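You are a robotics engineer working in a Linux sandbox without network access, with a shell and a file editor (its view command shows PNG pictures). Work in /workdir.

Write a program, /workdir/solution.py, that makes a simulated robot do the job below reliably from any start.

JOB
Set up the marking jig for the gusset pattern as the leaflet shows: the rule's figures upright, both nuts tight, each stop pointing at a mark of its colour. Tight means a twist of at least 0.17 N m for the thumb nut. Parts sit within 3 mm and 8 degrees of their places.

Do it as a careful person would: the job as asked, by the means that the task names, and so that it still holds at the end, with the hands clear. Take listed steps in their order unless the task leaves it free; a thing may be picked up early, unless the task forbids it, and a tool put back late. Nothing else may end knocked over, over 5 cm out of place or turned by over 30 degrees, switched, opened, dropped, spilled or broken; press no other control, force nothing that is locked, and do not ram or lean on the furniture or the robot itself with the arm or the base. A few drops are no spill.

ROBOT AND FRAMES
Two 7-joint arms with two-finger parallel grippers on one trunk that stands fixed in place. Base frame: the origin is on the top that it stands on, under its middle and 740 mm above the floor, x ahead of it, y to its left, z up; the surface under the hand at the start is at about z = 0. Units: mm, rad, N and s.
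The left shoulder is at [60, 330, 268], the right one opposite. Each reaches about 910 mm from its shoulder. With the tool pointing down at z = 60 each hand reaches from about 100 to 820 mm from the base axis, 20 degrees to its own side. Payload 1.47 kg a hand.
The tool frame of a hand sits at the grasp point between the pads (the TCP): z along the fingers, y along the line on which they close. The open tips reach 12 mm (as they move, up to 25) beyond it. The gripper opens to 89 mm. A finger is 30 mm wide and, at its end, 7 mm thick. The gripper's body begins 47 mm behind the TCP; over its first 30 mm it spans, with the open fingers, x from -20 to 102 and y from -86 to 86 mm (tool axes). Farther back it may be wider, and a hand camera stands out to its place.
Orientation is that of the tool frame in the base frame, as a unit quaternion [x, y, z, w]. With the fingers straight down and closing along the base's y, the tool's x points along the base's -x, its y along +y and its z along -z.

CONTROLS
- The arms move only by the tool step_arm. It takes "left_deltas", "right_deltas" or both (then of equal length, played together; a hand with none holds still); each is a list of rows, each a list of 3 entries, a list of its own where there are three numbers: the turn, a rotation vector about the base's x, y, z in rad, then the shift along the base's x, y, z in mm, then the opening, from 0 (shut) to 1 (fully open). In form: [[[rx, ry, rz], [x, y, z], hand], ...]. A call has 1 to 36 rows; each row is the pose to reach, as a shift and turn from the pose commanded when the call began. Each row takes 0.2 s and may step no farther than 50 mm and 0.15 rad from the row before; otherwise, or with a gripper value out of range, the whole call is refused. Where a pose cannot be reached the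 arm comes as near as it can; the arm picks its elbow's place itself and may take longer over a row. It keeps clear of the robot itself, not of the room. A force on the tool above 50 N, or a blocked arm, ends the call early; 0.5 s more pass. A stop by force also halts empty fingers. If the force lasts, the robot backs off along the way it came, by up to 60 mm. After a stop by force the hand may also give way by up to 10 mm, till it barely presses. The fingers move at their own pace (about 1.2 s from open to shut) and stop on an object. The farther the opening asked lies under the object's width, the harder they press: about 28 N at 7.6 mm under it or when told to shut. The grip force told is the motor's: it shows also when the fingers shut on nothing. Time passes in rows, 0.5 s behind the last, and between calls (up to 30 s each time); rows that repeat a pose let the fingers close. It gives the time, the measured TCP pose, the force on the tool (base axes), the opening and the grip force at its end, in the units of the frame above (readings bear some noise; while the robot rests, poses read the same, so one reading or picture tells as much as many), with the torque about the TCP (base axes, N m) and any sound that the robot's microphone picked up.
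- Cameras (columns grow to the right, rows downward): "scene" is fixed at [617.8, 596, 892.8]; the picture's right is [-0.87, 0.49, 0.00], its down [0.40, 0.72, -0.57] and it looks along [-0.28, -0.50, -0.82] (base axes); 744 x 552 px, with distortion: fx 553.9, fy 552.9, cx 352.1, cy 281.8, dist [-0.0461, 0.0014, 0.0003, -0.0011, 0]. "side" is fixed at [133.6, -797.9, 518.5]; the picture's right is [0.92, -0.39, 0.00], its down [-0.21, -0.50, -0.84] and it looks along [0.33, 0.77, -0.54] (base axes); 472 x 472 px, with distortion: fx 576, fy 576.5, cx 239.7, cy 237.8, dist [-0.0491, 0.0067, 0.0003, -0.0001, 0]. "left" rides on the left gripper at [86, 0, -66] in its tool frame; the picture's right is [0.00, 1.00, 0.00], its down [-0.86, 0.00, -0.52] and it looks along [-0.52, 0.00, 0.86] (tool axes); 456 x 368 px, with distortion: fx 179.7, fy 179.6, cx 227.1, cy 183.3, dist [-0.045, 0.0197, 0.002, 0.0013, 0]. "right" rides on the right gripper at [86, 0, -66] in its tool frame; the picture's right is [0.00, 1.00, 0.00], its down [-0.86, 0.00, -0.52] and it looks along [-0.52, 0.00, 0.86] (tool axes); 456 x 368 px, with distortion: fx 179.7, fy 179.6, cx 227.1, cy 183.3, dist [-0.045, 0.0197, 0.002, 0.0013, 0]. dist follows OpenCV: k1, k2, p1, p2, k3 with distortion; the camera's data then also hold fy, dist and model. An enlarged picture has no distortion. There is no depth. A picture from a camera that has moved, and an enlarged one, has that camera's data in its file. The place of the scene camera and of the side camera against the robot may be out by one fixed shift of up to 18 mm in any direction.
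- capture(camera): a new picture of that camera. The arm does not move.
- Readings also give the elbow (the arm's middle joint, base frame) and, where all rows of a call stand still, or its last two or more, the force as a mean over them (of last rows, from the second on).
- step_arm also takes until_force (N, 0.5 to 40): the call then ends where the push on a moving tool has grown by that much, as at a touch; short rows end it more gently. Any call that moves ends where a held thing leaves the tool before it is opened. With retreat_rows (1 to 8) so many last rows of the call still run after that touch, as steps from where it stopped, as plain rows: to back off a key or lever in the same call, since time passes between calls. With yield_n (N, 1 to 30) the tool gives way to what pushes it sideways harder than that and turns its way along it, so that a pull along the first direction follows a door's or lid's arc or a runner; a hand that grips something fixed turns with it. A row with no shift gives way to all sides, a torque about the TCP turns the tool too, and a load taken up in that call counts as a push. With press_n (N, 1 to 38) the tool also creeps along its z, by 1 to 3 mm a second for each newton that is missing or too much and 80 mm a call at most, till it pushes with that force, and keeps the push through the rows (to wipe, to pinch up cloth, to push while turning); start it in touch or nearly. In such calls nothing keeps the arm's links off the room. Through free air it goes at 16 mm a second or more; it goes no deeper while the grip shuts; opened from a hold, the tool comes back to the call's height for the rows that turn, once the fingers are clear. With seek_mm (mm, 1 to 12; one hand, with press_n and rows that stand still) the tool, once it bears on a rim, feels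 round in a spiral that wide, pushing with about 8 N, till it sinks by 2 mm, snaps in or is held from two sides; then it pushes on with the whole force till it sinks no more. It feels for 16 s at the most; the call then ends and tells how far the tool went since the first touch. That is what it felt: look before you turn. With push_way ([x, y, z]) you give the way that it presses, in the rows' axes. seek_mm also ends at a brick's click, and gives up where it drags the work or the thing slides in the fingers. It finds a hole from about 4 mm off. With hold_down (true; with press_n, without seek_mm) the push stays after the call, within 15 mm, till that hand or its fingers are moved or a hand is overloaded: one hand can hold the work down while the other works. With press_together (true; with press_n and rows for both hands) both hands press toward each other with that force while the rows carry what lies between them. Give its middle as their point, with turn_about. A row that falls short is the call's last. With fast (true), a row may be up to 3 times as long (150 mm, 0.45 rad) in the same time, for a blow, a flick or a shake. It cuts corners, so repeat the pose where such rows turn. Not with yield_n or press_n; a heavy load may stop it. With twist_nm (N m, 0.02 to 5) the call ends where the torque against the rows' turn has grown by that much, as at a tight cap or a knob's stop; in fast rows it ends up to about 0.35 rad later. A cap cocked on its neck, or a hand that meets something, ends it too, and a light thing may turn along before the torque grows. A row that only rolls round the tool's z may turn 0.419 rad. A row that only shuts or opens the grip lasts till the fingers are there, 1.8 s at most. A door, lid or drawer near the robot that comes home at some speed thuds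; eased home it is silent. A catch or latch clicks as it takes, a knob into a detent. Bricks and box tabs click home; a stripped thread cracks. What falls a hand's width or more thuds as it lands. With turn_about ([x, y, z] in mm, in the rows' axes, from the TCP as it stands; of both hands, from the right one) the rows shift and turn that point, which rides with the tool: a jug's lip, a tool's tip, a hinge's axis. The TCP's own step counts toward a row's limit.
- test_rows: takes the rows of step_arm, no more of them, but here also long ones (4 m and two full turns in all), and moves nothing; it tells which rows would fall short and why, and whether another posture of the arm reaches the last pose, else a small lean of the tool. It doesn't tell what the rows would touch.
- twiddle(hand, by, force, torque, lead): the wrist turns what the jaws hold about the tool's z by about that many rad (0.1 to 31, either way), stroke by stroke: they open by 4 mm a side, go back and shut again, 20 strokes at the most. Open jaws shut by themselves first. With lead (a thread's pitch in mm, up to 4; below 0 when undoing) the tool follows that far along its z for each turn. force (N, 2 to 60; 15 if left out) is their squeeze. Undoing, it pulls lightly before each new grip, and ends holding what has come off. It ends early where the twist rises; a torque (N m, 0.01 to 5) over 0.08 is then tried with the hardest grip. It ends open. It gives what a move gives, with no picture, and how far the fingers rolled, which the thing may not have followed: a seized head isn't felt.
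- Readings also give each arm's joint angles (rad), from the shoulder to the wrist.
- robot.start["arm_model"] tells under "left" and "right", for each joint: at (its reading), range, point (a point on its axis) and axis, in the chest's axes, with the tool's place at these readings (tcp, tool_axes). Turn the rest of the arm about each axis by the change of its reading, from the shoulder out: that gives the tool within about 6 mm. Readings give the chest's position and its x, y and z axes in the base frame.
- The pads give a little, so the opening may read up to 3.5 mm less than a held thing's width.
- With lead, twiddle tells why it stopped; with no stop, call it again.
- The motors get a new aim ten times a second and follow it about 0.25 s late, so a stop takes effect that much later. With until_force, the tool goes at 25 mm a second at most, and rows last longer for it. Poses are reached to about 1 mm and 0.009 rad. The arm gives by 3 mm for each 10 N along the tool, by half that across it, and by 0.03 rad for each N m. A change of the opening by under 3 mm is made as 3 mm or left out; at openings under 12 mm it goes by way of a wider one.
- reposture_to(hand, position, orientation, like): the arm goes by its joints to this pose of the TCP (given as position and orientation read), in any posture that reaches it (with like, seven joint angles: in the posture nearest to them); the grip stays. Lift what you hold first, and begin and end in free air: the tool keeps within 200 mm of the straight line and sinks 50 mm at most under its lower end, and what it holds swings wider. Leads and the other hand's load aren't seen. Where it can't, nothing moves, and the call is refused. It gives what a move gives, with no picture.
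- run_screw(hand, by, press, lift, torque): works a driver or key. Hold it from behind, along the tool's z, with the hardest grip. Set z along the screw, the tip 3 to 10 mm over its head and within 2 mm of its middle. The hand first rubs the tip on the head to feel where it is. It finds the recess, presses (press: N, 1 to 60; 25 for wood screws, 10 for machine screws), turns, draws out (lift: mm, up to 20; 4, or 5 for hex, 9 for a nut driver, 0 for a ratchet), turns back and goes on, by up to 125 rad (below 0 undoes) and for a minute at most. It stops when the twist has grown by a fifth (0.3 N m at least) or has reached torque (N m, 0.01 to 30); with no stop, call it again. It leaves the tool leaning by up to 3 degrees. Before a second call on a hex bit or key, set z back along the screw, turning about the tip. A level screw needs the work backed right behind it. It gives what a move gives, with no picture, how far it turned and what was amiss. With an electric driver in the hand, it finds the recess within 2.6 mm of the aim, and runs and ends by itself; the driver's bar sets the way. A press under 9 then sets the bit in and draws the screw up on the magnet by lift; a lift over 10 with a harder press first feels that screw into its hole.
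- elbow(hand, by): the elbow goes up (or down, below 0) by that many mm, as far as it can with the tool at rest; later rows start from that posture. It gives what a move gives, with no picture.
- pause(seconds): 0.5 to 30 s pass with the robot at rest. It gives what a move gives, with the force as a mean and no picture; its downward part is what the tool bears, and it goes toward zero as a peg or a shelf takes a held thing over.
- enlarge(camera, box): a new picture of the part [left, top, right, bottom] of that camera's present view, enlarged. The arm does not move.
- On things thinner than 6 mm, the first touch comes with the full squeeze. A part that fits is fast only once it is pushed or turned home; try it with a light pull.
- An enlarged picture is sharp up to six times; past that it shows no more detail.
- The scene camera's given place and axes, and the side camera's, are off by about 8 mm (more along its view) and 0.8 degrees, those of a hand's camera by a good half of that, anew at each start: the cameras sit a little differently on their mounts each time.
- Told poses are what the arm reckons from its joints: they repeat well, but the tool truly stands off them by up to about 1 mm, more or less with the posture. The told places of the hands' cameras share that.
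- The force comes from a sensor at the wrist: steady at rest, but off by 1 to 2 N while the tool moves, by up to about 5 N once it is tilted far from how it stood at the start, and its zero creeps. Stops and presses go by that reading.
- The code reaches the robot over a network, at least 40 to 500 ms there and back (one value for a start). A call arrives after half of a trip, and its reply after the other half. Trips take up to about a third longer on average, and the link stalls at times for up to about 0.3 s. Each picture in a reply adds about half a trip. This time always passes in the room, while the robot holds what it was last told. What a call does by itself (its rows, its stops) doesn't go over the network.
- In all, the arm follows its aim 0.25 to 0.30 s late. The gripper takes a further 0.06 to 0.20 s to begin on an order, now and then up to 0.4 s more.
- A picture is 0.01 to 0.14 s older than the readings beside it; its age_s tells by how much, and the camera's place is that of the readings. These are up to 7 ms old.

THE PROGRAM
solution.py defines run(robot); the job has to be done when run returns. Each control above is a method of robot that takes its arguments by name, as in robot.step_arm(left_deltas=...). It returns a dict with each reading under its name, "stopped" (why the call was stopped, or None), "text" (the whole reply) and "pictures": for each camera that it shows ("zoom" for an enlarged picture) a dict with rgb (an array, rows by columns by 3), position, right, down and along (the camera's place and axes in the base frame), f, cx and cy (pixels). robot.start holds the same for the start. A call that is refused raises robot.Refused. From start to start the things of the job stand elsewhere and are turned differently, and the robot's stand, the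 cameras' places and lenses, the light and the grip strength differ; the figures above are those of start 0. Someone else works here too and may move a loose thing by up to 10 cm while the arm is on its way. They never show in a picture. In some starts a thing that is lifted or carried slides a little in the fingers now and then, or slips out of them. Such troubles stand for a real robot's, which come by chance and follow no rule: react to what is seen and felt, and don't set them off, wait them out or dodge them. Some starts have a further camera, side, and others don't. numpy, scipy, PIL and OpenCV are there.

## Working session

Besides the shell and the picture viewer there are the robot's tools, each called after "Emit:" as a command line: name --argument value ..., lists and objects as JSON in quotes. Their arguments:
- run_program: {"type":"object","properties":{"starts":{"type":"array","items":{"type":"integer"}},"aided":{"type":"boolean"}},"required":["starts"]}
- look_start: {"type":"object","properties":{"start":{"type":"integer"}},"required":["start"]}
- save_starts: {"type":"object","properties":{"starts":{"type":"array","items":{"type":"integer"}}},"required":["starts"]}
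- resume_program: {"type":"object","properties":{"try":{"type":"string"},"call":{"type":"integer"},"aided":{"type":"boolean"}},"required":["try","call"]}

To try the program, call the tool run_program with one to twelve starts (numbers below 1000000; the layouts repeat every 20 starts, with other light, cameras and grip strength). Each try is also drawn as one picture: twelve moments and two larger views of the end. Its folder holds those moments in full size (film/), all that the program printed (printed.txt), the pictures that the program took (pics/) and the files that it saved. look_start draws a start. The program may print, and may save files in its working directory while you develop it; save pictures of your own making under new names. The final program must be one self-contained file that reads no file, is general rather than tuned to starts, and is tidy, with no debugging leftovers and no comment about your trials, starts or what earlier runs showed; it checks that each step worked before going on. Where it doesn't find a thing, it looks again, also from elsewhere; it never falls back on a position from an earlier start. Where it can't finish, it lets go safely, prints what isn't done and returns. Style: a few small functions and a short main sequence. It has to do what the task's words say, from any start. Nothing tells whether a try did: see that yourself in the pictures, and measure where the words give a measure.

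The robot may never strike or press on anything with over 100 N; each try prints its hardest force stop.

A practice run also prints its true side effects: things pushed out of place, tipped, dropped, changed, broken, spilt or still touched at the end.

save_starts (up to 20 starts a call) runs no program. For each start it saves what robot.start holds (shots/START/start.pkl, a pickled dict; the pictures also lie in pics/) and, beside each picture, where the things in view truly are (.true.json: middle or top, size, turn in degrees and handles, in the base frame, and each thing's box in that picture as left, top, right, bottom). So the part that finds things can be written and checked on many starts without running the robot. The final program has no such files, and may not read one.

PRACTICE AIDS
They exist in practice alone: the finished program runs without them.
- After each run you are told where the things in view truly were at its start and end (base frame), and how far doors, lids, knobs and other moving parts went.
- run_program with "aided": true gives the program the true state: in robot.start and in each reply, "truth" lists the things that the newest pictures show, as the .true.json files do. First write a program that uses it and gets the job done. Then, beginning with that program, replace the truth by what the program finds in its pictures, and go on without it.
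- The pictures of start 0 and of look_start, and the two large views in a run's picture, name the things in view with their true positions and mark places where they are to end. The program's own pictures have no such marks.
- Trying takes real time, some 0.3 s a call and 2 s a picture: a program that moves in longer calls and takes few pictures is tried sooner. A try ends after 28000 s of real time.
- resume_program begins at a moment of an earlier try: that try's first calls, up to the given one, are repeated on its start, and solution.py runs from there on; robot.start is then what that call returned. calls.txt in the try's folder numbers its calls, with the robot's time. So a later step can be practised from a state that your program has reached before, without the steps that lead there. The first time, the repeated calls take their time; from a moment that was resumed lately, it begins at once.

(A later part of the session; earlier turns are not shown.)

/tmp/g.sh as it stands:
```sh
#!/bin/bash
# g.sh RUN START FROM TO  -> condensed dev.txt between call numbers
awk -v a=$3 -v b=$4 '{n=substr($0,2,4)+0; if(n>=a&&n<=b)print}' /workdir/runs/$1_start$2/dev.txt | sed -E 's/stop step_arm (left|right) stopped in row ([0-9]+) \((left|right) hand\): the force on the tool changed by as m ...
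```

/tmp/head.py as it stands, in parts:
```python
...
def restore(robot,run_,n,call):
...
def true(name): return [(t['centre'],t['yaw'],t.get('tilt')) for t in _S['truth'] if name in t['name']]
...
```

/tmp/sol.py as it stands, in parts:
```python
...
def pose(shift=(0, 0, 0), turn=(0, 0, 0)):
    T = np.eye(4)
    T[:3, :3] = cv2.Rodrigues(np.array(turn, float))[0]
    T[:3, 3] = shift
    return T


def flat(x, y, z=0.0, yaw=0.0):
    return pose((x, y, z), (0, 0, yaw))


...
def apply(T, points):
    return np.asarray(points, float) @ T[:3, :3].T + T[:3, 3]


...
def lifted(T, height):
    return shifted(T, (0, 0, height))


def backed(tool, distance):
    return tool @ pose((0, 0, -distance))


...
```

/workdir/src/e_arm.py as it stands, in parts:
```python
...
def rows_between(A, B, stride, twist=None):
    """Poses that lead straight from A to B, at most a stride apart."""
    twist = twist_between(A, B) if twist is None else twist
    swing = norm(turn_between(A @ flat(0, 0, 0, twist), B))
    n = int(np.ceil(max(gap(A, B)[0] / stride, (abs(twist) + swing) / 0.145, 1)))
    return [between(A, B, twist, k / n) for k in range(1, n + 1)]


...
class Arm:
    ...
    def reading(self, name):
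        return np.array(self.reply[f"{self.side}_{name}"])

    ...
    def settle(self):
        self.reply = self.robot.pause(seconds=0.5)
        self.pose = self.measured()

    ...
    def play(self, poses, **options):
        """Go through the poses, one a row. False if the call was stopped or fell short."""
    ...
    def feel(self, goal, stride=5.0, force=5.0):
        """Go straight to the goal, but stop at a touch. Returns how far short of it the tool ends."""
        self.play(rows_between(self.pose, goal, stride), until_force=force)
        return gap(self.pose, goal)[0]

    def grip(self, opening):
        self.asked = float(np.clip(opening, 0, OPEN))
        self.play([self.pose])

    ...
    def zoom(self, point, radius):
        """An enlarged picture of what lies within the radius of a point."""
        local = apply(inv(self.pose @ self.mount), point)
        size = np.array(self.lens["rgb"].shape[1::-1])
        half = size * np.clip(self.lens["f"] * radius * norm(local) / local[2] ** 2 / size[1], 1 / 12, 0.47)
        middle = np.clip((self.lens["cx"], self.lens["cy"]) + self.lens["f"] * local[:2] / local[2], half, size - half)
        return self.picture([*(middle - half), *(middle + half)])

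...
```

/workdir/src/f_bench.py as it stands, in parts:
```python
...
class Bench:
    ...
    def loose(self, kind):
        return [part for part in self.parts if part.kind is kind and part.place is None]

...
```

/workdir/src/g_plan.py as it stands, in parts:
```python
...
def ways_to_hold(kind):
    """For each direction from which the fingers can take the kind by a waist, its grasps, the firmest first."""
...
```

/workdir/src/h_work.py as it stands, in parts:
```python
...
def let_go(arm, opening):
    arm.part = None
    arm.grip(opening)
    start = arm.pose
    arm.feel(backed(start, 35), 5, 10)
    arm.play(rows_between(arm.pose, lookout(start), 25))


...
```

Emit:
resume_program --try "016_start5" --call 366 --aided true

```text
start 5: the program crashed; ended at 1013 s after 24 calls; force stops 0; side effects: none; picture: runs/017_start5/film.png
truly, at the start (base frame, mm): marking jig middle [400.0, 20.0, 18.0], turned -90.0 degrees; gusset pattern middle [372.0, 435.0, 22.0], turned -3.0 degrees; inch rule middle [369.0, 358.0, 23.0], turned -3.0 degrees; end fence middle [346.0, 298.0, 24.0], turned -93.0 degrees; short pencil middle [256.0, 302.0, 61.0], turned -93.0 degrees; try square middle [314.0, -347.0, 17.0], turned 14.0 degrees; brass weight middle [215.0, -308.0, 25.0], turned 50.0 degrees; brass weight middle [348.0, -411.0, 25.0], turned 86.0 degrees; red notch stop middle [392.0, -318.0, 25.0], turned -79.0 degrees; yellow notch stop middle [486.0, -245.0, 21.0], turned 11.0 degrees; red notch stop middle [442.0, -403.0, 15.0], turned -170.0 degrees; blue notch stop middle [410.0, -245.0, 23.0], turned -45.0 degrees; red notch stop middle [433.0, -282.0, 23.0], turned -85.0 degrees; yellow notch stop middle [401.0, -367.0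, 25.0], turned -79.0 degrees; blue notch stop middle [550.0, -377.0, 16.0], turned 34.0 degrees; thumb nut middle [429.0, 309.0, 15.0], turned 73.0 degrees
truly, at the end (base frame, mm): marking jig middle [400.0, 20.0, 18.0], turned -90.0 degrees; gusset pattern middle [372.0, 446.0, 22.0], turned -2.0 degrees; inch rule middle [423.0, 20.0, 22.0], turned -90.0 degrees; end fence middle [360.0, 185.0, 23.0], turned -90.0 degrees; short pencil middle [256.0, 302.0, 61.0], turned -93.0 degrees; try square middle [314.0, -347.0, 17.0], turned 14.0 degrees; brass weight middle [215.0, -308.0, 25.0], turned 50.0 degrees; brass weight middle [348.0, -411.0, 25.0], turned 86.0 degrees; red notch stop middle [392.0, -318.0, 25.0], turned -79.0 degrees; yellow notch stop middle [486.0, -245.0, 21.0], turned 11.0 degrees; red notch stop middle [442.0, -403.0, 15.0], turned -170.0 degrees; blue notch stop middle [410.0, -245.0, 23.0], turned -45.0 degrees; red notch stop middle [433.0, -282.0, 23.0], turned -85.0 degrees; yellow notch stop middle [401.0, -367.0, 25.0], turned -79.0 degrees; blue notch stop middle [550.0, -377.0, 16.0], turned 34.0 degrees; thumb nut middle [423.0, -148.0, 30.0], turned 141.0 degrees
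0 56.5 43.3 56.8 0.8 [([372.0, 435.0, 22.0], -3.0, 0)]
  up 56.4 0.0 [([372.0, 435.0, 22.0], -3.0, 0)]
0 56.5 41.9 56.8 0.3 [([372.0, 444.0, 29.0], -3.0, 25)]
  up 56.8 0.1 [([371.0, 442.0, 22.0], -3.0, 0)]
Traceback (most recent call last):
  File "solution.py", line 22, in run
    try: experiment(robot)
         ~~~~~~~~~~^^^^^^^
  File "solution.py", line 29, in experiment
    look_at(b,arm,part,(6,6,0.3,0.3,0.2,2)); part.pose[2,3]=21
    ~~~~~~~^^^^^^^^^^^^^^^^^^^^^^^^^^^^^^^^
  File "<string>", line 1434, in look_at
<run_path>.Trouble: the pattern is not where it was expected
```

```bash
cd /workdir
cat > /tmp/x.py <<'E'
def experiment(robot):
    b=restore(robot,'016',5,366); arm=b.arms[0]; part=b.loose(PATTERN)[0]
    T0=arm.pose
    for k,(deeper,ask,side) in enumerate(((2,56.5,0),(2,56.5,2),(2,56.5,-2),(3.5,56.5,0),(3.5,56.5,2),(3.5,56.5,-2),(2,54,0),(3.5,54,1),(1,56.5,0),(1,56.5,2))):
        arm.zoom(part.centre,150); c,yaw,_=true('pattern')[0]; part.pose=flat(c[0],c[1],21,np.radians(yaw))
        G=min((part.pose@w[0].pose for w in ways_to_hold(PATTERN)),key=lambda T:gap(T,T0)[1])@pose((0,side,0))
        arm.feel(backed(G,30)); arm.feel(lifted(G,0.5-deeper),2.5,4); arm.grip(ask); arm.settle()
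        arm.zoom(part.centre,50); print(deeper,ask,side,arm.pose[2,3].round(1),arm.opening,arm.reading('gripper_force'),true('pattern'))
        arm.feel(lifted(arm.pose,6)); arm.zoom(part.centre,50); print('  up',arm.opening,arm.reading('gripper_force'),true('pattern'))
        arm.feel(lifted(arm.pose,-6)); arm.grip(69); arm.feel(backed(G,35))
E
cat /tmp/head.py /tmp/x.py > solution.py
```

```text
(no output)
```

Emit:
resume_program --try "016_start5" --call 366 --aided true

```text
start 5: the program ran to its end; ended at 1147 s after 113 calls; force stops 0; side effects: none; picture: runs/018_start5/film.png
truly, at the start (base frame, mm): marking jig middle [400.0, 20.0, 18.0], turned -90.0 degrees; gusset pattern middle [372.0, 435.0, 22.0], turned -3.0 degrees; inch rule middle [369.0, 358.0, 23.0], turned -3.0 degrees; end fence middle [346.0, 298.0, 24.0], turned -93.0 degrees; short pencil middle [256.0, 302.0, 61.0], turned -93.0 degrees; try square middle [314.0, -347.0, 17.0], turned 14.0 degrees; brass weight middle [215.0, -308.0, 25.0], turned 50.0 degrees; brass weight middle [348.0, -411.0, 25.0], turned 86.0 degrees; red notch stop middle [392.0, -318.0, 25.0], turned -79.0 degrees; yellow notch stop middle [486.0, -245.0, 21.0], turned 11.0 degrees; red notch stop middle [442.0, -403.0, 15.0], turned -170.0 degrees; blue notch stop middle [410.0, -245.0, 23.0], turned -45.0 degrees; red notch stop middle [433.0, -282.0, 23.0], turned -85.0 degrees; yellow notch stop middle [401.0, -367.0, 25.0], turned -79.0 degrees; blue notch stop middle [550.0, -377.0, 16.0], turned 34.0 degrees; thumb nut middle [429.0, 309.0, 15.0], turned 73.0 degrees
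truly, at the end (base frame, mm): marking jig middle [400.0, 20.0, 18.0], turned -90.0 degrees; gusset pattern middle [372.0, 433.0, 22.0], turned -3.0 degrees; inch rule middle [423.0, 20.0, 22.0], turned -90.0 degrees; end fence middle [360.0, 185.0, 23.0], turned -90.0 degrees; short pencil middle [256.0, 302.0, 61.0], turned -92.0 degrees; try square middle [314.0, -347.0, 17.0], turned 14.0 degrees; brass weight middle [215.0, -308.0, 25.0], turned 50.0 degrees; brass weight middle [348.0, -411.0, 25.0], turned 86.0 degrees; red notch stop middle [392.0, -318.0, 25.0], turned -79.0 degrees; yellow notch stop middle [486.0, -245.0, 21.0], turned 11.0 degrees; red notch stop middle [442.0, -403.0, 15.0], turned -170.0 degrees; blue notch stop middle [410.0, -245.0, 23.0], turned -45.0 degrees; red notch stop middle [433.0, -282.0, 23.0], turned -85.0 degrees; yellow notch stop middle [401.0, -367.0, 25.0], turned -79.0 degrees; blue notch stop middle [550.0, -377.0, 16.0], turned 34.0 degrees; thumb nut middle [423.0, -148.0, 30.0], turned 141.0 degrees
2 56.5 0 39.8 58.0 18.3 [([372.0, 435.0, 22.0], -2.0, 0)]
  up 58.0 18.6 [([372.0, 435.0, 28.0], -2.0, 0)]
2 56.5 2 39.5 58.0 18.7 [([372.0, 433.0, 22.0], -2.0, 0)]
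  up 58.0 18.6 [([372.0, 433.0, 28.0], -2.0, 0)]
2 56.5 -2 40.0 58.0 17.8 [([372.0, 436.0, 22.0], -2.0, 0)]
  up 58.0 18.1 [([371.0, 435.0, 28.0], -2.0, 0)]
3.5 56.5 0 38.3 58.0 24.2 [([372.0, 436.0, 22.0], -2.0, 0)]
  up 58.0 24.5 [([372.0, 436.0, 27.0], -2.0, 0)]
3.5 56.5 2 38.6 58.0 24.5 [([372.0, 434.0, 22.0], -2.0, 0)]
  up 58.0 24.3 [([372.0, 434.0, 28.0], -2.0, 0)]
3.5 56.5 -2 38.1 58.4 18.1 [([373.0, 436.0, 22.0], -3.0, 0)]
  up 58.4 17.0 [([372.0, 436.0, 27.0], -3.0, 0)]
2 54 0 40.2 58.0 18.5 [([373.0, 436.0, 22.0], -3.0, 0)]
  up 58.0 18.3 [([372.0, 436.0, 27.0], -3.0, 0)]
3.5 54 1 38.2 58.0 18.3 [([372.0, 436.0, 22.0], -3.0, 0)]
  up 58.0 17.7 [([372.0, 435.0, 28.0], -3.0, 0)]
1 56.5 0 40.7 58.4 17.5 [([372.0, 435.0, 22.0], -3.0, 0)]
  up 58.0 18.5 [([372.0, 435.0, 28.0], -3.0, 0)]
1 56.5 2 40.3 58.0 18.5 [([372.0, 433.0, 22.0], -3.0, 0)]
  up 58.0 18.3 [([372.0, 433.0, 28.0], -3.0, 0)]
```

```bash
cd /workdir
cat > /tmp/x.py <<'E'
def experiment(robot):
    b=restore(robot,'016',5,366); arm=b.arms[0]; part=b.loose(PATTERN)[0]
    T0=arm.pose
    def grasp(z):
        arm.zoom(part.centre,150); c,yaw,_=true('pattern')[0]; part.pose=flat(c[0],c[1],z,np.radians(yaw))
        return min((part.pose@w[0].pose for w in ways_to_hold(PATTERN)),key=lambda T:gap(T,arm.pose)[1])
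    G=grasp(21); arm.feel(lifted(G,-1.5),2.5,4); arm.grip(56.5); arm.part,arm.hold=part,inv(arm.pose)@part.pose
    arm.feel(lifted(arm.pose,45))
    go(b,arm,flat(240,60,40,np.radians(-90))@inv(arm.hold)); arm.feel(lifted(arm.pose,-45),2,4); print('down',arm.pose[2,3]); let_go(arm,69)
    part.pose=flat(240,60,0,np.radians(-90))
    for ask,press in ((56.5,0),(53,0),(50,0),(56.5,1),(53,1),(50,1),(53,-0.7),(53,2)):
        G=grasp(0); arm.feel(backed(G,15)); arm.feel(lifted(G,-3),1.5,3); z=arm.pose[2,3]
        if press: arm.play([lifted(arm.pose,-press)])
        arm.grip(ask); arm.settle()
        print(ask,press,z.round(1),arm.pose[2,3].round(1),arm.opening,arm.reading('gripper_force'),arm.reading('contact_force'))
        arm.feel(lifted(arm.pose,10),5,30); arm.zoom(part.centre,50); print('  up',arm.opening,arm.reading('gripper_force'),true('pattern'))
        arm.feel(lifted(arm.pose,-10)); arm.grip(69); arm.feel(backed(G,35))
E
cat /tmp/head.py /tmp/x.py > solution.py
```

```text
(no output)
```

Emit:
resume_program --try "016_start5" --call 366 --aided true

```text
start 5: the program ran to its end; ended at 1197 s after 128 calls; force stops 0; side effects: none; picture: runs/019_start5/film.png
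truly, at the start (base frame, mm): marking jig middle [400.0, 20.0, 18.0], turned -90.0 degrees; gusset pattern middle [372.0, 435.0, 22.0], turned -3.0 degrees; inch rule middle [369.0, 358.0, 23.0], turned -3.0 degrees; end fence middle [346.0, 298.0, 24.0], turned -93.0 degrees; short pencil middle [256.0, 302.0, 61.0], turned -93.0 degrees; try square middle [314.0, -347.0, 17.0], turned 14.0 degrees; brass weight middle [215.0, -308.0, 25.0], turned 50.0 degrees; brass weight middle [348.0, -411.0, 25.0], turned 86.0 degrees; red notch stop middle [392.0, -318.0, 25.0], turned -79.0 degrees; yellow notch stop middle [486.0, -245.0, 21.0], turned 11.0 degrees; red notch stop middle [442.0, -403.0, 15.0], turned -170.0 degrees; blue notch stop middle [410.0, -245.0, 23.0], turned -45.0 degrees; red notch stop middle [433.0, -282.0, 23.0], turned -85.0 degrees; yellow notch stop middle [401.0, -367.0, 25.0], turned -79.0 degrees; blue notch stop middle [550.0, -377.0, 16.0], turned 34.0 degrees; thumb nut middle [429.0, 309.0, 15.0], turned 73.0 degrees
truly, at the end (base frame, mm): marking jig middle [400.0, 20.0, 18.0], turned -90.0 degrees; gusset pattern middle [256.0, 60.0, 1.0], turned -90.0 degrees; inch rule middle [423.0, 20.0, 22.0], turned -90.0 degrees; end fence middle [360.0, 185.0, 23.0], turned -90.0 degrees; short pencil middle [256.0, 302.0, 61.0], turned -92.0 degrees; try square middle [314.0, -347.0, 17.0], turned 14.0 degrees; brass weight middle [215.0, -308.0, 25.0], turned 50.0 degrees; brass weight middle [348.0, -411.0, 25.0], turned 86.0 degrees; red notch stop middle [392.0, -318.0, 25.0], turned -79.0 degrees; yellow notch stop middle [486.0, -245.0, 21.0], turned 11.0 degrees; red notch stop middle [442.0, -403.0, 15.0], turned -170.0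 degrees; blue notch stop middle [410.0, -245.0, 23.0], turned -45.0 degrees; red notch stop middle [433.0, -282.0, 23.0], turned -85.0 degrees; yellow notch stop middle [401.0, -367.0, 25.0], turned -79.0 degrees; blue notch stop middle [550.0, -377.0, 16.0], turned 34.0 degrees; thumb nut middle [423.0, -148.0, 30.0], turned 141.0 degrees
down 21.6
56.5 0 18.5 22.0 58.0 2.5 [-0.6  0.7  8.8]
  up 56.0 0.1 [([241.0, 59.0, 1.0], -90.0, 0)]
53 0 18.7 23.9 50.0 2.6 [-0.5  2.1 12.4]
  up 52.8 0.1 [([243.0, 59.0, 1.0], -90.0, 0)]
50 0 18.9 24.2 48.4 3.0 [-1.1  2.8 13.5]
  up 50.0 0.1 [([244.0, 60.0, 1.0], -90.0, 0)]
56.5 1 18.8 23.0 55.2 4.3 [-1.1  2.9 14.1]
  up 56.4 0.1 [([246.0, 60.0, 1.0], -90.0, 0)]
53 1 18.8 22.6 54.5 5.9 [-1.2 -0.4 11.8]
  up 53.2 0.1 [([248.0, 61.0, 1.0], -90.0, 0)]
50 1 18.9 24.2 48.9 3.2 [-1.2  2.3 14.5]
  up 50.0 0.1 [([251.0, 61.0, 1.0], -90.0, 0)]
53 -0.7 18.7 24.8 45.6 5.9 [-1.3  2.4 13. ]
  up 53.2 0.0 [([254.0, 59.0, 1.0], -90.0, 0)]
53 2 18.6 23.9 51.9 4.6 [-1.4  4.1 16.3]
  up 53.2 0.1 [([256.0, 60.0, 1.0], -90.0, 0)]
```

```bash
cd /workdir; cat > /tmp/x.py <<'E'
def experiment(robot):
    b=restore(robot,'016',5,366); arm=b.arms[0]; part=b.loose(PATTERN)[0]
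    T0=arm.pose
    def grasp(z):
        arm.zoom(part.centre,150); c,yaw,_=true('pattern')[0]; part.pose=flat(c[0],c[1],z,np.radians(yaw))
        return min((part.pose@w[0].pose for w in ways_to_hold(PATTERN)),key=lambda T:gap(T,arm.pose)[1])
    G=grasp(21); arm.feel(lifted(G,-1.5),2.5,4); arm.grip(56.5); arm.part,arm.hold=part,inv(arm.pose)@part.pose
    arm.feel(lifted(arm.pose,45))
    go(b,arm,flat(240,30,40,np.radians(-90))@inv(arm.hold)); arm.feel(lifted(arm.pose,-45),2,4); print('down',arm.pose[2,3]); let_go(arm,69)
    part.pose=flat(240,30,0,np.radians(-90)); G0=grasp(0)
    for lean,ask,press in ((0,55,0),(0,55,1.5),(25,55,0),(25,55,1),(45,55,0),(45,55,1),(45,52,0.5),(58,55,0),(58,55,1),(58,52,0.5)):
        grasp(0); G=min((part.pose@w[0].pose for w in ways_to_hold(PATTERN)),key=lambda T:gap(T,G0)[1])
        G=G@pose((0,0,21.7))@pose(turn=(0,np.radians(lean),0))@pose((15 if lean else 0,0,-21.7))
        low=apply(G,[(x,0,21) for x in(-15,15)])[:,2].min(); G=lifted(G,-low)
        arm.asked=63; arm.play(rows_between(arm.pose,lifted(G,25),10)); arm.feel(lifted(G,-3),1.5,3); z=arm.pose[2,3]-G[2,3]
        if press: arm.play([lifted(arm.pose,-press)])
        arm.grip(ask); arm.settle()
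        print(lean,ask,press,G[2,0].round(2),z.round(1),(arm.pose[2,3]-G[2,3]).round(1),arm.opening,arm.reading('gripper_force'),arm.reading('contact_force'))
        arm.feel(lifted(arm.pose,10),5,30); arm.zoom(part.centre,50); print('  up',arm.opening,arm.reading('gripper_force'),true('pattern'))
        arm.feel(lifted(arm.pose,-10)); arm.grip(69); arm.feel(lifted(arm.pose,35))
E
cat /tmp/head.py /tmp/x.py > solution.py
```

```text
(no output)
```

Emit:
resume_program --try "016_start5" --call 366 --aided true

```text
start 5: the program ran to its end; ended at 1220 s after 141 calls; force stops 0; side effects: none; picture: runs/020_start5/film.png
truly, at the start (base frame, mm): marking jig middle [400.0, 20.0, 18.0], turned -90.0 degrees; gusset pattern middle [372.0, 435.0, 22.0], turned -3.0 degrees; inch rule middle [369.0, 358.0, 23.0], turned -3.0 degrees; end fence middle [346.0, 298.0, 24.0], turned -93.0 degrees; short pencil middle [256.0, 302.0, 61.0], turned -93.0 degrees; try square middle [314.0, -347.0, 17.0], turned 14.0 degrees; brass weight middle [215.0, -308.0, 25.0], turned 50.0 degrees; brass weight middle [348.0, -411.0, 25.0], turned 86.0 degrees; red notch stop middle [392.0, -318.0, 25.0], turned -79.0 degrees; yellow notch stop middle [486.0, -245.0, 21.0], turned 11.0 degrees; red notch stop middle [442.0, -403.0, 15.0], turned -170.0 degrees; blue notch stop middle [410.0, -245.0, 23.0], turned -45.0 degrees; red notch stop middle [433.0, -282.0, 23.0], turned -85.0 degrees; yellow notch stop middle [401.0, -367.0, 25.0], turned -79.0 degrees; blue notch stop middle [550.0, -377.0, 16.0], turned 34.0 degrees; thumb nut middle [429.0, 309.0, 15.0], turned 73.0 degrees
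truly, at the end (base frame, mm): marking jig middle [400.0, 20.0, 18.0], turned -90.0 degrees; gusset pattern middle [247.0, 30.0, 1.0], turned -90.0 degrees; inch rule middle [423.0, 20.0, 22.0], turned -90.0 degrees; end fence middle [360.0, 185.0, 23.0], turned -90.0 degrees; short pencil middle [256.0, 302.0, 61.0], turned -92.0 degrees; try square middle [314.0, -347.0, 17.0], turned 14.0 degrees; brass weight middle [215.0, -308.0, 25.0], turned 50.0 degrees; brass weight middle [348.0, -411.0, 25.0], turned 86.0 degrees; red notch stop middle [392.0, -318.0, 25.0], turned -79.0 degrees; yellow notch stop middle [486.0, -245.0, 21.0], turned 11.0 degrees; red notch stop middle [442.0, -403.0, 15.0], turned -170.0 degrees; blue notch stop middle [410.0, -245.0, 23.0], turned -45.0 degrees; red notch stop middle [433.0, -282.0, 23.0], turned -85.0 degrees; yellow notch stop middle [401.0, -367.0, 25.0], turned -79.0 degrees; blue notch stop middle [550.0, -377.0, 16.0], turned 34.0 degrees; thumb nut middle [423.0, -148.0, 30.0], turned 141.0 degrees
down 21.4
0 55 0 0.0 -0.8 1.8 55.2 1.0 [ 0.8 -0.2  4.8]
  up 54.7 0.1 [([241.0, 30.0, 1.0], -90.0, 0)]
0 55 1.5 0.0 -0.7 1.5 56.8 1.8 [-0.1  0.9  7.5]
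  up 55.2 0.0 [([241.0, 31.0, 1.0], -90.0, 0)]
25 55 0 0.42 -0.7 0.5 58.0 18.2 [-1.3  2.8  7.5]
  up 58.0 17.7 [([242.0, 31.0, 10.0], -90.0, 0)]
25 55 1 0.42 -0.7 0.3 58.0 19.1 [-0.8  3.1  9.1]
  up 58.0 18.5 [([243.0, 30.0, 9.0], -90.0, 0)]
45 55 0 0.71 -0.1 0.5 58.0 18.4 [0.1 0.7 3.8]
  up 58.0 18.3 [([244.0, 29.0, 10.0], -90.0, 0)]
45 55 1 0.71 -0.3 0.7 58.0 18.9 [0.2 1.6 5.9]
  up 58.0 19.7 [([245.0, 30.0, 9.0], -90.0, 0)]
45 52 0.5 0.71 -0.5 0.7 58.0 19.3 [0.2 0.4 4.7]
  up 58.0 19.1 [([245.0, 30.0, 10.0], -90.0, 0)]
58 55 0 0.85 0.2 0.9 58.0 18.1 [-0.9  1.6  5.3]
  up 58.0 18.5 [([246.0, 29.0, 10.0], -90.0, 0)]
58 55 1 0.85 0.2 0.8 58.0 19.1 [-2.1  1.8  7.1]
  up 58.0 18.5 [([247.0, 29.0, 10.0], -90.0, 0)]
58 52 0.5 0.85 0.3 0.9 58.0 18.4 [-0.2  0.6  4.7]
  up 58.0 18.4 [([247.0, 30.0, 9.0], -90.0, 0)]
```

```bash
cd /workdir
/tmp/g.sh 016 4 755 800 | grep -v "jig d" | cut -c1-170; echo; /tmp/g.sh 016 8 820 1030 | grep "pencil" | cut -c1-170 | head -16; echo;  /tmp/g.sh 016 18 720 900 | grep "pencil" | cut -c1-170; /tmp/g.sh 016 7 800 900 | grep "weight" | cut -c1-170
```

```text
[755 1690] elbow right q[-0.3 -0.5 -0.5 2.3 -0.2 1.3 0.2] [-37.1 -325.9 548.9]
[757 1690] LEG pencil right from [235.4 285. 5.7] yaw-72.1 up0.8 w7.4/18 gc-0.0 lean1>0 str 0.1 0.7 tight 0.4 0.0 SEAT [256.2 -146.3 20.6] yaw144.6 up0.1 2.9s
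[760 1698] see pencil m0.85 d[0.1 0.7 -0.3] a0.4 [235.5 285.7 5.4] yaw-72.1 up1.0 | err [0.7 -0.3 -1.6] tyaw -85.0 tt 0
[762 1703] see pencil m0.86 d[0.1 0.8 0.2] a0.3 [235.6 286.6 5.6] yaw-72.1 up0.8 | err [0.7 0.3 -1.4] tyaw -85.0 tt 0
[764 1709] grip -0.6 -> 7.5 27.9N F[-0.7 -0.2 0.9] at [235.8 287.6 85.3] q[1. 0.8 0.5 1.4 -0.4 1.1 -0.4]
[768 1718] see pencil m0.89 d[0. 0.1 -0.2] a0.1 [255.9 -146.4 57.2] yaw144.6 up0.1 | err [1. 0.5 -0.8] tyaw 132.0 tt 1
[771 1720] see pencil m0.88 d[-0. 0. -0.] a0.1 [254.9 -145.7 38.5] yaw144.6 up0.3 | err [1.1 0.2 -0.5] tyaw 132.0 tt 1
[774 1726] grip 18.4 -> 18.8 0.2N F[-0.8 -0.1 0.9] at [254.5 -145.5 98.5] q[0.5 -0.5 0.3 2.9 0.2 0.7 1.3]
[777 1731] see pencil m0.55 d[-0.6 1.7 0. ] a1.4 [254.1 -144.1 20.2] yaw144.6 up1.3 | err [0.7 0.8 14.2] tyaw 126.0 tt 0
[777 1731] TROUBLE in move the pencil is not where it was expected
[789 1748] locate pencil at [255. -146. 74.] m0.78 [255.1 -145.2 3.9] yaw-15.4 up0.0 2.9s | err [1.1 0.8 -2.1] tyaw 126.0 tt 0
[789 1748] searched; missing [] leaflet [538. 130. 0.] yaw-2.0 up0.0 trays ['[3.372e+02 3.752e+02 1.000e-01] yaw5.5 up0.0', '[3.499e+02 -3.254e+02 2.000e-01] yaw9.0 up0.0
[789 1748] PLACED pencil off 9.8

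[824 1590] LEG pencil right from [247.6 339.6 5.5] yaw-137.9 up0.0 w7.4/18 gc-0.0 lean10>10 str 0.1 0.4 tight 0.3 0.0 SEAT [203.6 -55.7 20.2] yaw134.8 up0.1 2.2s
[827 1597] see pencil m0.79 d[-0.1 0.6 0.2] a2.8 [247.6 340.2 5.7] yaw-135.2 up0.2 | err [-0.5 -0. -1.3] tyaw -87.0 tt 0
[829 1601] see pencil m0.83 d[0.4 0.6 0.5] a0.5 [248. 340.8 6.2] yaw-135.5 up0.6 | err [-0.3 0.3 -0.8] tyaw -87.0 tt 0
[835 1613] see pencil m0.83 d[-0.7 1.1 0.1] a0.6 [203.2 -55. 57.1] yaw134.7 up0.7 | err [-0.8 0.3 -0.9] tyaw -177.0 tt 0
[838 1614] see pencil m0.82 d[-0.1 0. -1.3] a0.1 [203.1 -55.2 37. ] yaw134.7 up0.2 | err [-0.8 0.7 -2. ] tyaw -177.0 tt 0
[841 1616] see pencil m0.82 d[-0.3 0.3 -0.3] a1.0 [204.4 -55.7 37.1] yaw134.7 up1.5 | err [-1.5 1.4 -2.9] tyaw -177.0 tt 1
[844 1617] see pencil m0.83 d[0.2 -0.2 0. ] a0.2 [204.2 -55.8 38.3] yaw135.2 up0.3 | err [-1. 1.4 -2.7] tyaw -177.0 tt 1
[850 1626] see pencil m0.56 d[-0.5 1.2 0. ] a1.3 [203.2 -54.5 19.9] yaw134.8 up1.2 | err [-0.2 0.6 13.9] tyaw 176.0 tt 0
[850 1626] PLACED pencil off 1.3
[892 1661] see pencil m0.53 d[0.4 -0.3 0.2] a2.0 [204.1 -55.9 20.1] yaw-122.2 up0.9 | err [-0.7 0.3 14.1] tyaw 176.0 tt 0
[892 1661] disturbed ['pencil']
[910 1686] locate pencil at [204. -56. 74.] m0.51 [204.1 -56. 115.3] yaw169.2 up180.0 3.1s | err [0.1 0. 1.3] tyaw 176.0 tt 0
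[946 1734] locate pencil at [199. -27. 20.] m0.32 [203.4 -63.6 112. ] yaw176.6 up180.0 1.8s | err [-0.6 -7.6 -2. ] tyaw 176.0 tt 0
[982 1780] locate pencil at [169. -32. 20.] m0.31 [201. -51.4 17.3] yaw135.3 up13.9 2.0s | err [6.2 -4.5 9.7] tyaw 176.0 tt 0
[1030 1835] locate pencil at [185. -36. 20.] m0.66 [204. -56.4 115.6] yaw170.6 up179.7 3.2s | err [0.1 -0. 1.6] tyaw 176.0 tt 0
[1030 1835] TROUBLE in plan_move no grasp reaches the pencil

[721 1333] LEG pencil left from [276.9 474.1 6.1] yaw-151.7 up0.0 w7.4/18 gc-0.0 lean10>10 str 0.3 0.4 tight 0.3 0.0 SEAT [186.4 124.5 20.4] yaw123.0 up0.2 2.9s
[724 1340] see pencil m0.84 d[0.3 0.4 0.2] a0.2 [277.2 474.5 6.3] yaw-151.8 up0.2 | err [0.1 -0.6 -0.7] tyaw -96.0 tt 0
[726 1344] see pencil m0.86 d[0.6 0.5 0. ] a0.2 [277.8 475. 6.3] yaw-151.9 up0.4 | err [0.7 -0.4 -0.7] tyaw -96.0 tt 0
[732 1355] see pencil m0.82 d[-0.8 0.8 0.5] a0.4 [186.1 124.9 58.2] yaw123.1 up0.5 | err [0.3 -0.6 0.2] tyaw 179.0 tt 1
[735 1357] see pencil m0.83 d[-0.2 -0.1 -0. ] a0.0 [186.8 124.3 37.5] yaw123.1 up0.1 | err [-0.1 -0.8 0.5] tyaw 179.0 tt 0
[741 1365] see pencil m0.56 d[-0.2 0.5 0. ] a0.9 [186.6 125.2 19.9] yaw123.0 up1.1 | err [0.1 -0.6 13.9] tyaw 166.0 tt 0
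[741 1365] PLACED pencil off 1.2
[777 1388] see pencil m0.52 d[-0.3 0.2 -0. ] a0.5 [186.2 125. 20.2] yaw-176.9 up0.5 | err [-0.4 -0.2 14.2] tyaw 166.0 tt 0
[777 1388] disturbed ['pencil']
[789 1406] locate pencil at [186. 125. 74.] m0.84 [186.7 125.2 4.4] yaw-0.7 up0.0 1.9s | err [-0.3 0.2 -1.6] tyaw 166.0 tt 0
[789 1406] PLACED pencil off 9.5
[825 1432] see pencil m0.53 d[-0.3 0.4 0. ] a0.7 [186.2 125.7 20.1] yaw-176.9 up0.8 | err [-0.4 -0. 14.1] tyaw 166.0 tt 0
[825 1432] disturbed ['pencil']
[837 1450] locate pencil at [186. 125. 74.] m0.83 [186.6 125.2 4.8] yaw-1.6 up0.0 1.9s | err [-0.4 0.2 -1.2] tyaw 166.0 tt 0
[837 1450] PLACED pencil off 9.2
[873 1477] see pencil m0.53 d[-0.2 0.1 0. ] a0.4 [186.3 125.2 20. ] yaw-176.9 up0.5 | err [-0.3 -0.1 14. ] tyaw 166.0 tt 0
[873 1477] disturbed ['pencil']
[885 1496] locate pencil at [187. 125. 74.] m0.84 [186.6 125.3 4.3] yaw-0.8 up0.0 2.0s | err [-0.4 0.3 -1.7] tyaw 166.0 tt 0
[885 1496] PLACED pencil off 9.5
[810 1682] see weight m0.89 d[2.4 0.3 -0.1] a0.6 [420. -145.5 21.7] yaw168.8 up0.6 | err [-0.2 1.5 -0.1] tyaw 73.0 tt 0
[828 1699] see weight m0.89 d[0.2 1.4 0.1] a0.1 [228.3 -107.2 22. ] yaw168.8 up0.1 | err [0.3 0.8 0.2] tyaw 8.0 tt 0
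[828 1699] disturbed ['weight']
[840 1720] locate weight at [417. -146. 40.] m0.89 [419.9 -145.6 21.7] yaw168.9 up0.0 0.8s | err [-0.1 1.4 -0.1] tyaw 73.0 tt 0
[842 1720] LEG weight right from [419.9 -145.6 21.7] yaw-101.1 up0.0 w19.2/30 gc-0.0 lean0>0 str 0.0 0.0 tight 0.3 0.0 SEAT [417.4 -145.8 21.7] yaw-161.1 up0.1 1.6s
[845 1729] see weight m0.88 d[0.5 -0.2 0.2] a0.3 [420.4 -145.8 21.9] yaw-101.1 up0.3 | err [0.4 1.1 0.1] tyaw 73.0 tt 0
[847 1733] see weight m0.90 d[-0.1 0.1 0.3] a0.4 [420.3 -145.6 22.2] yaw-101.2 up0.6 | err [0.3 1.2 0.3] tyaw 73.0 tt 0
[853 1745] see weight m0.83 d[0.1 -0.2 -0.3] a0.4 [417.7 -146.5 46.5] yaw-160.9 up0.5 | err [0.5 0.4 0.6] tyaw 13.0 tt 0
[856 1748] see weight m0.85 d[-0.1 -0.2 -0.4] a0.3 [417.4 -146.6 27.3] yaw-161.5 up0.3 | err [0.4 0.3 0.4] tyaw 12.0 tt 1
[863 1756] see weight m0.87 d[0.4 0.5 -0.2] a0.3 [418.1 -146.2 21.5] yaw-161.2 up0.3 | err [0.1 0.7 -0.3] tyaw 13.0 tt 0
[863 1756] PLACED weight off 0.7
[881 1769] see weight m0.88 d[0.3 0.3 0.1] a0.1 [418. -145.8 21.8] yaw168.8 up0.2 | err [-0.1 1.2 -0. ] tyaw 13.0 tt 0
[899 1785] see weight m0.88 d[0. 1.4 0. ] a0.3 [228.3 -107.3 21.9] yaw168.8 up0.4 | err [0.4 0.6 0. ] tyaw 8.0 tt 0
```

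```bash
cd /workdir; /tmp/g.sh 016 7 700 800 | grep  "weight\|feel" | cut -c1-170 | head -24; echo; /tmp/g.sh 016 14 452 492 | grep -v "jig d\|touch" | cut -c1-170; echo;  /tmp/g.sh 016 16 590 632 | grep -v "jig d\|touch" | cut -c1-170; echo; /tmp/g.sh 016 2 580 601 | grep -v "jig d\|touch" | cut -c1-170
```

```text
[702 1531] see weight m0.86 d[0.4 -0.2 0.6] a0.1 [417.9 -147.1 28.1] yaw-176.3 up0.4 | err [-1.2 -0.2 -1.7] tyaw 73.0 tt 2
[705 1535] feel short 2.0 at [419.7 -146.4 69.8] F[0.2 0. -2.8]
[709 1540] see weight m0.90 d[1.5 0.5 -0.4] a0.5 [419.1 -146.2 21. ] yaw-176.1 up0.6 | err [-1. 0.6 -0.9] tyaw 73.0 tt 0
[709 1540] PLACED weight off 1.6
[711 1540] LEG weight right from [266.8 -596. 7. ] yaw-164.8 up0.0 w19.2/30 gc-0.0 lean10>10 str 0.0 0.2 tight 0.3 0.0 SEAT [228.2 -109.5 21.5] yaw-131.1 up0.1 2.1s
[714 1547] see weight m0.90 d[-0.3 -0.6 0.1] a0.2 [266.5 -596.6 7.2] yaw-164.7 up0.1 | err [0.5 0.4 0.3] tyaw -25.0 tt 0
[716 1552] see weight m0.90 d[-0.2 -0.4 -0.5] a0.4 [266.3 -597. 6.7] yaw-164.6 up0.5 | err [0.2 -0.1 -0.2] tyaw -25.0 tt 0
[722 1564] see weight m0.88 d[0.1 -0.2 0.2] a0.7 [228.7 -109.9 46.5] yaw-131.1 up0.6 | err [-0.4 -0. -0.3] tyaw 8.0 tt 0
[725 1566] see weight m0.89 d[0. -0.2 -0.3] a0.4 [228.7 -110. 27.1] yaw-131.1 up0.5 | err [-0.4 -0.1 -0.7] tyaw 8.0 tt 1
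[728 1568] see weight m0.90 d[0. -0. -0.2] a0.4 [227.3 -109.6 27.4] yaw-131.1 up0.4 | err [-0.8 -0.7 -0.4] tyaw 8.0 tt 1
[731 1570] see weight m0.90 d[0.1 0.1 -0. ] a0.3 [229. -109.4 27.4] yaw-131.1 up0.7 | err [-0.2 -0.5 -0.4] tyaw 8.0 tt 1
[735 1575] feel short 2.4 at [230.7 -105.3 70.5] F[0.3 -0.1 -2.6]
[739 1580] see weight m0.91 d[0.3 1.7 -0.3] a0.8 [228.4 -107.7 21.5] yaw-131.0 up0.9 | err [0.4 -0. -0.4] tyaw 8.0 tt 0
[739 1580] PLACED weight off 1.7

[452 1156] see red stop m0.77 d[-0.4 0.7 -0.9] a0.5 [456.2 114. 55.4] yaw175.4 up0.4 | err [-0.4 1.5 -1.8] tyaw 176.0 tt 1
[455 1159] see red stop m0.77 d[0. -0. 0.] a0.1 [455.7 114.5 38.1] yaw175.4 up0.2 | err [0. 2. -1.] tyaw 176.0 tt 0
[458 1161] see red stop m0.78 d[-0.1 -0. -0.2] a0.8 [456.1 113.5 37.9] yaw175.2 up0.6 | err [-0.5 2. -1.2] tyaw 175.0 tt 0
[461 1167] feel short 11.9 at [456.2 106. 61.3] F[-0.2 0.4 0.9]
[463 1170] feel short 11.9 at [456. 106.1 61.3] F[0. 0.5 0.7]
[465 1173] feel short 11.9 at [456.5 106. 61.3] F[0.3 0.5 0.8]
[467 1175] see red stop m0.77 d[0. 0.1 0.2] a1.1 [455.7 114.5 44.3] yaw175.2 up1.6 | err [0.1 1.9 -1.7] tyaw 175.0 tt 1
[470 1178] see red stop m0.78 d[0. -0. 0.] a0.2 [456. 114.5 37.6] yaw175.3 up0.3 | err [-0.6 2.1 -1.5] tyaw 176.0 tt 1
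[473 1183] feel short 10.3 at [456.6 107.7 59.5] F[-0.1 0.8 0.5]
[475 1186] feel short 10.3 at [456.5 107.6 59.5] F[-0.2 0.5 0.6]
[477 1189] feel short 10.3 at [456.5 107.6 59.5] F[0.1 0.4 0.8]
[479 1191] see red stop m0.78 d[0. 0. -0.] a0.1 [456.2 113.7 43.7] yaw175.4 up0.1 | err [-0.5 2.2 -1.4] tyaw 176.0 tt 1
[482 1194] see red stop m0.78 d[0. 0. -0.] a0.1 [455.6 114.4 37.9] yaw175.4 up0.5 | err [-0.1 1.9 -1.2] tyaw 176.0 tt 0
[485 1200] feel short 10.8 at [456.5 107.2 60.1] F[0.9 2.6 1.1]
[487 1203] feel short 10.7 at [456.4 107.1 60. ] F[0.9 2.5 0.9]
[489 1206] feel short 10.6 at [456.3 107.1 59.9] F[0.8 2.8 1.3]
[490 1207] TROUBLE in deliver the red stop does not go in

[590 1238] see red stop m0.56 d[-0.1 0. 0.9] a0.4 [453.5 144.8 38.4] yaw-90.2 up0.4 | err [1. 0.8 -0.7] tyaw -90.0 tt 1
[590 1238] see red stop m0.68 d[4.9 -0.1 -4.5] a9.6 [458.5 144.7 33. ] yaw-90.1 up9.5 | err [5.4 0.7 -6.9] tyaw -90.0 tt 1
[593 1240] see red stop m0.84 d[0.1 0. -0.3] a0.5 [452.7 145.3 38. ] yaw-90.2 up0.4 | err [4.2 0.4 -7.1] tyaw -90.0 tt 9
[596 1241] see red stop m0.85 d[-0. 0. 0.1] a0.3 [453.9 145.2 37.5] yaw-89.7 up0.2 | err [4.3 0.2 -7.7] tyaw -89.0 tt 9
[599 1245] feel short 6.1 at [432.1 144.6 63.6] F[0.3 0. -0.4]
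[601 1248] feel short 5.9 at [432.1 144.2 63.6] F[0. -0.1 -0.3]
[603 1251] feel short 6.5 at [431.6 144.4 64.2] F[0.7 0.3 0.1]
[605 1252] see red stop m0.84 d[0.2 -0. 0.1] a0.2 [455.2 145.7 43.3] yaw-90.3 up0.3 | err [4.7 0.8 -7.9] tyaw -90.0 tt 9
[608 1253] see red stop m0.86 d[-0.1 -0. 0. ] a0.1 [453.3 144.5 38. ] yaw-90.2 up0.4 | err [3.8 0.6 -8.1] tyaw -90.0 tt 9
[611 1258] feel short 6.3 at [432.6 143.9 63.9] F[0.4 0.1 -0.8]
[613 1260] feel short 6.3 at [432.3 144.1 64. ] F[0.5 -0.1 -0.4]
[615 1263] feel short 6.3 at [432.4 144. 64. ] F[0.2 0. -0.6]
[617 1265] see red stop m0.85 d[-0. -0. 0.2] a0.1 [453.6 145.5 43.9] yaw-90.3 up0.5 | err [4.1 0.5 -7.2] tyaw -90.0 tt 10
[620 1266] see red stop m0.87 d[0.1 0. -0. ] a0.2 [453.9 145.3 37.8] yaw-90.3 up0.5 | err [4.4 0.3 -7.4] tyaw -90.0 tt 10
[623 1267] see red stop m0.86 d[-0.1 -0. 0.1] a0.2 [452.5 145. 38. ] yaw-90.3 up0.3 | err [4. -0. -7.1] tyaw -90.0 tt 10
[626 1272] feel short 6.5 at [433. 144.9 64. ] F[0.2 0.2 -0.5]
[628 1274] feel short 6.5 at [433. 144.9 64. ] F[0. -0.3 -0.3]
[630 1277] feel short 6.5 at [433. 144.7 64. ] F[0.2 0.2 -0.5]
[631 1278] TROUBLE in deliver the red stop does not go in

[581 1174] see yellow stop m0.94 d[-0.9 0.3 -0.3] a0.1 [259.7 -17.7 9.4] yaw-120.0 up89.9 | err [0.1 0.4 -1.1] tyaw -120.0 tt 90
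[587 1189] elbow left q[-0.3 -0.5 -0.4 2.3 -0.2 1.3 0.2] [-32.9 323.1 551.1]
[589 1189] LEG yellow stop left from [259.7 -17.7 9.4] yaw-120.0 up89.9 w15.6/27 gc1.4 lean30>60 str 0.1 2.7 tight 2.2 0.0 SEAT [240.6 133.9 20.4] yaw154.6 up0.1 1.5s
[592 1195] see yellow stop m0.97 d[-0.6 0. 0.5] a0.1 [259.1 -17.7 9.9] yaw-120.1 up89.8 | err [-0.5 0.4 -0.5] tyaw -120.0 tt 90
[594 1199] see yellow stop m0.97 d[0. 0. -0.] a0.1 [259.1 -17.6 9.9] yaw-120.1 up89.9 | err [-0.5 0.4 -0.5] tyaw -120.0 tt 90
[596 1204] grip 7.6 -> 15.8 21.6N F[-0.3 0.2 0.1] at [284.2 -32.2 30.9] q[0.5 0.6 0.5 1.9 -0. 1.2 0.5]
[600 1212] see yellow stop m0.47 d[-0.5 -0.1 0.9] a0.3 [239.6 132.6 59. ] yaw155.0 up0.1 | err [-0.5 -0.3 -0.1] tyaw 155.0 tt 0
[600 1212] see yellow stop m0.47 d[-0.4 -0.4 -4.6] a5.4 [239.7 132.3 53.6] yaw155.5 up5.2 | err [-0.5 -0.9 -5.1] tyaw 155.0 tt 0
[600 1212] TROUBLE in deliver the yellow stop has slipped
```

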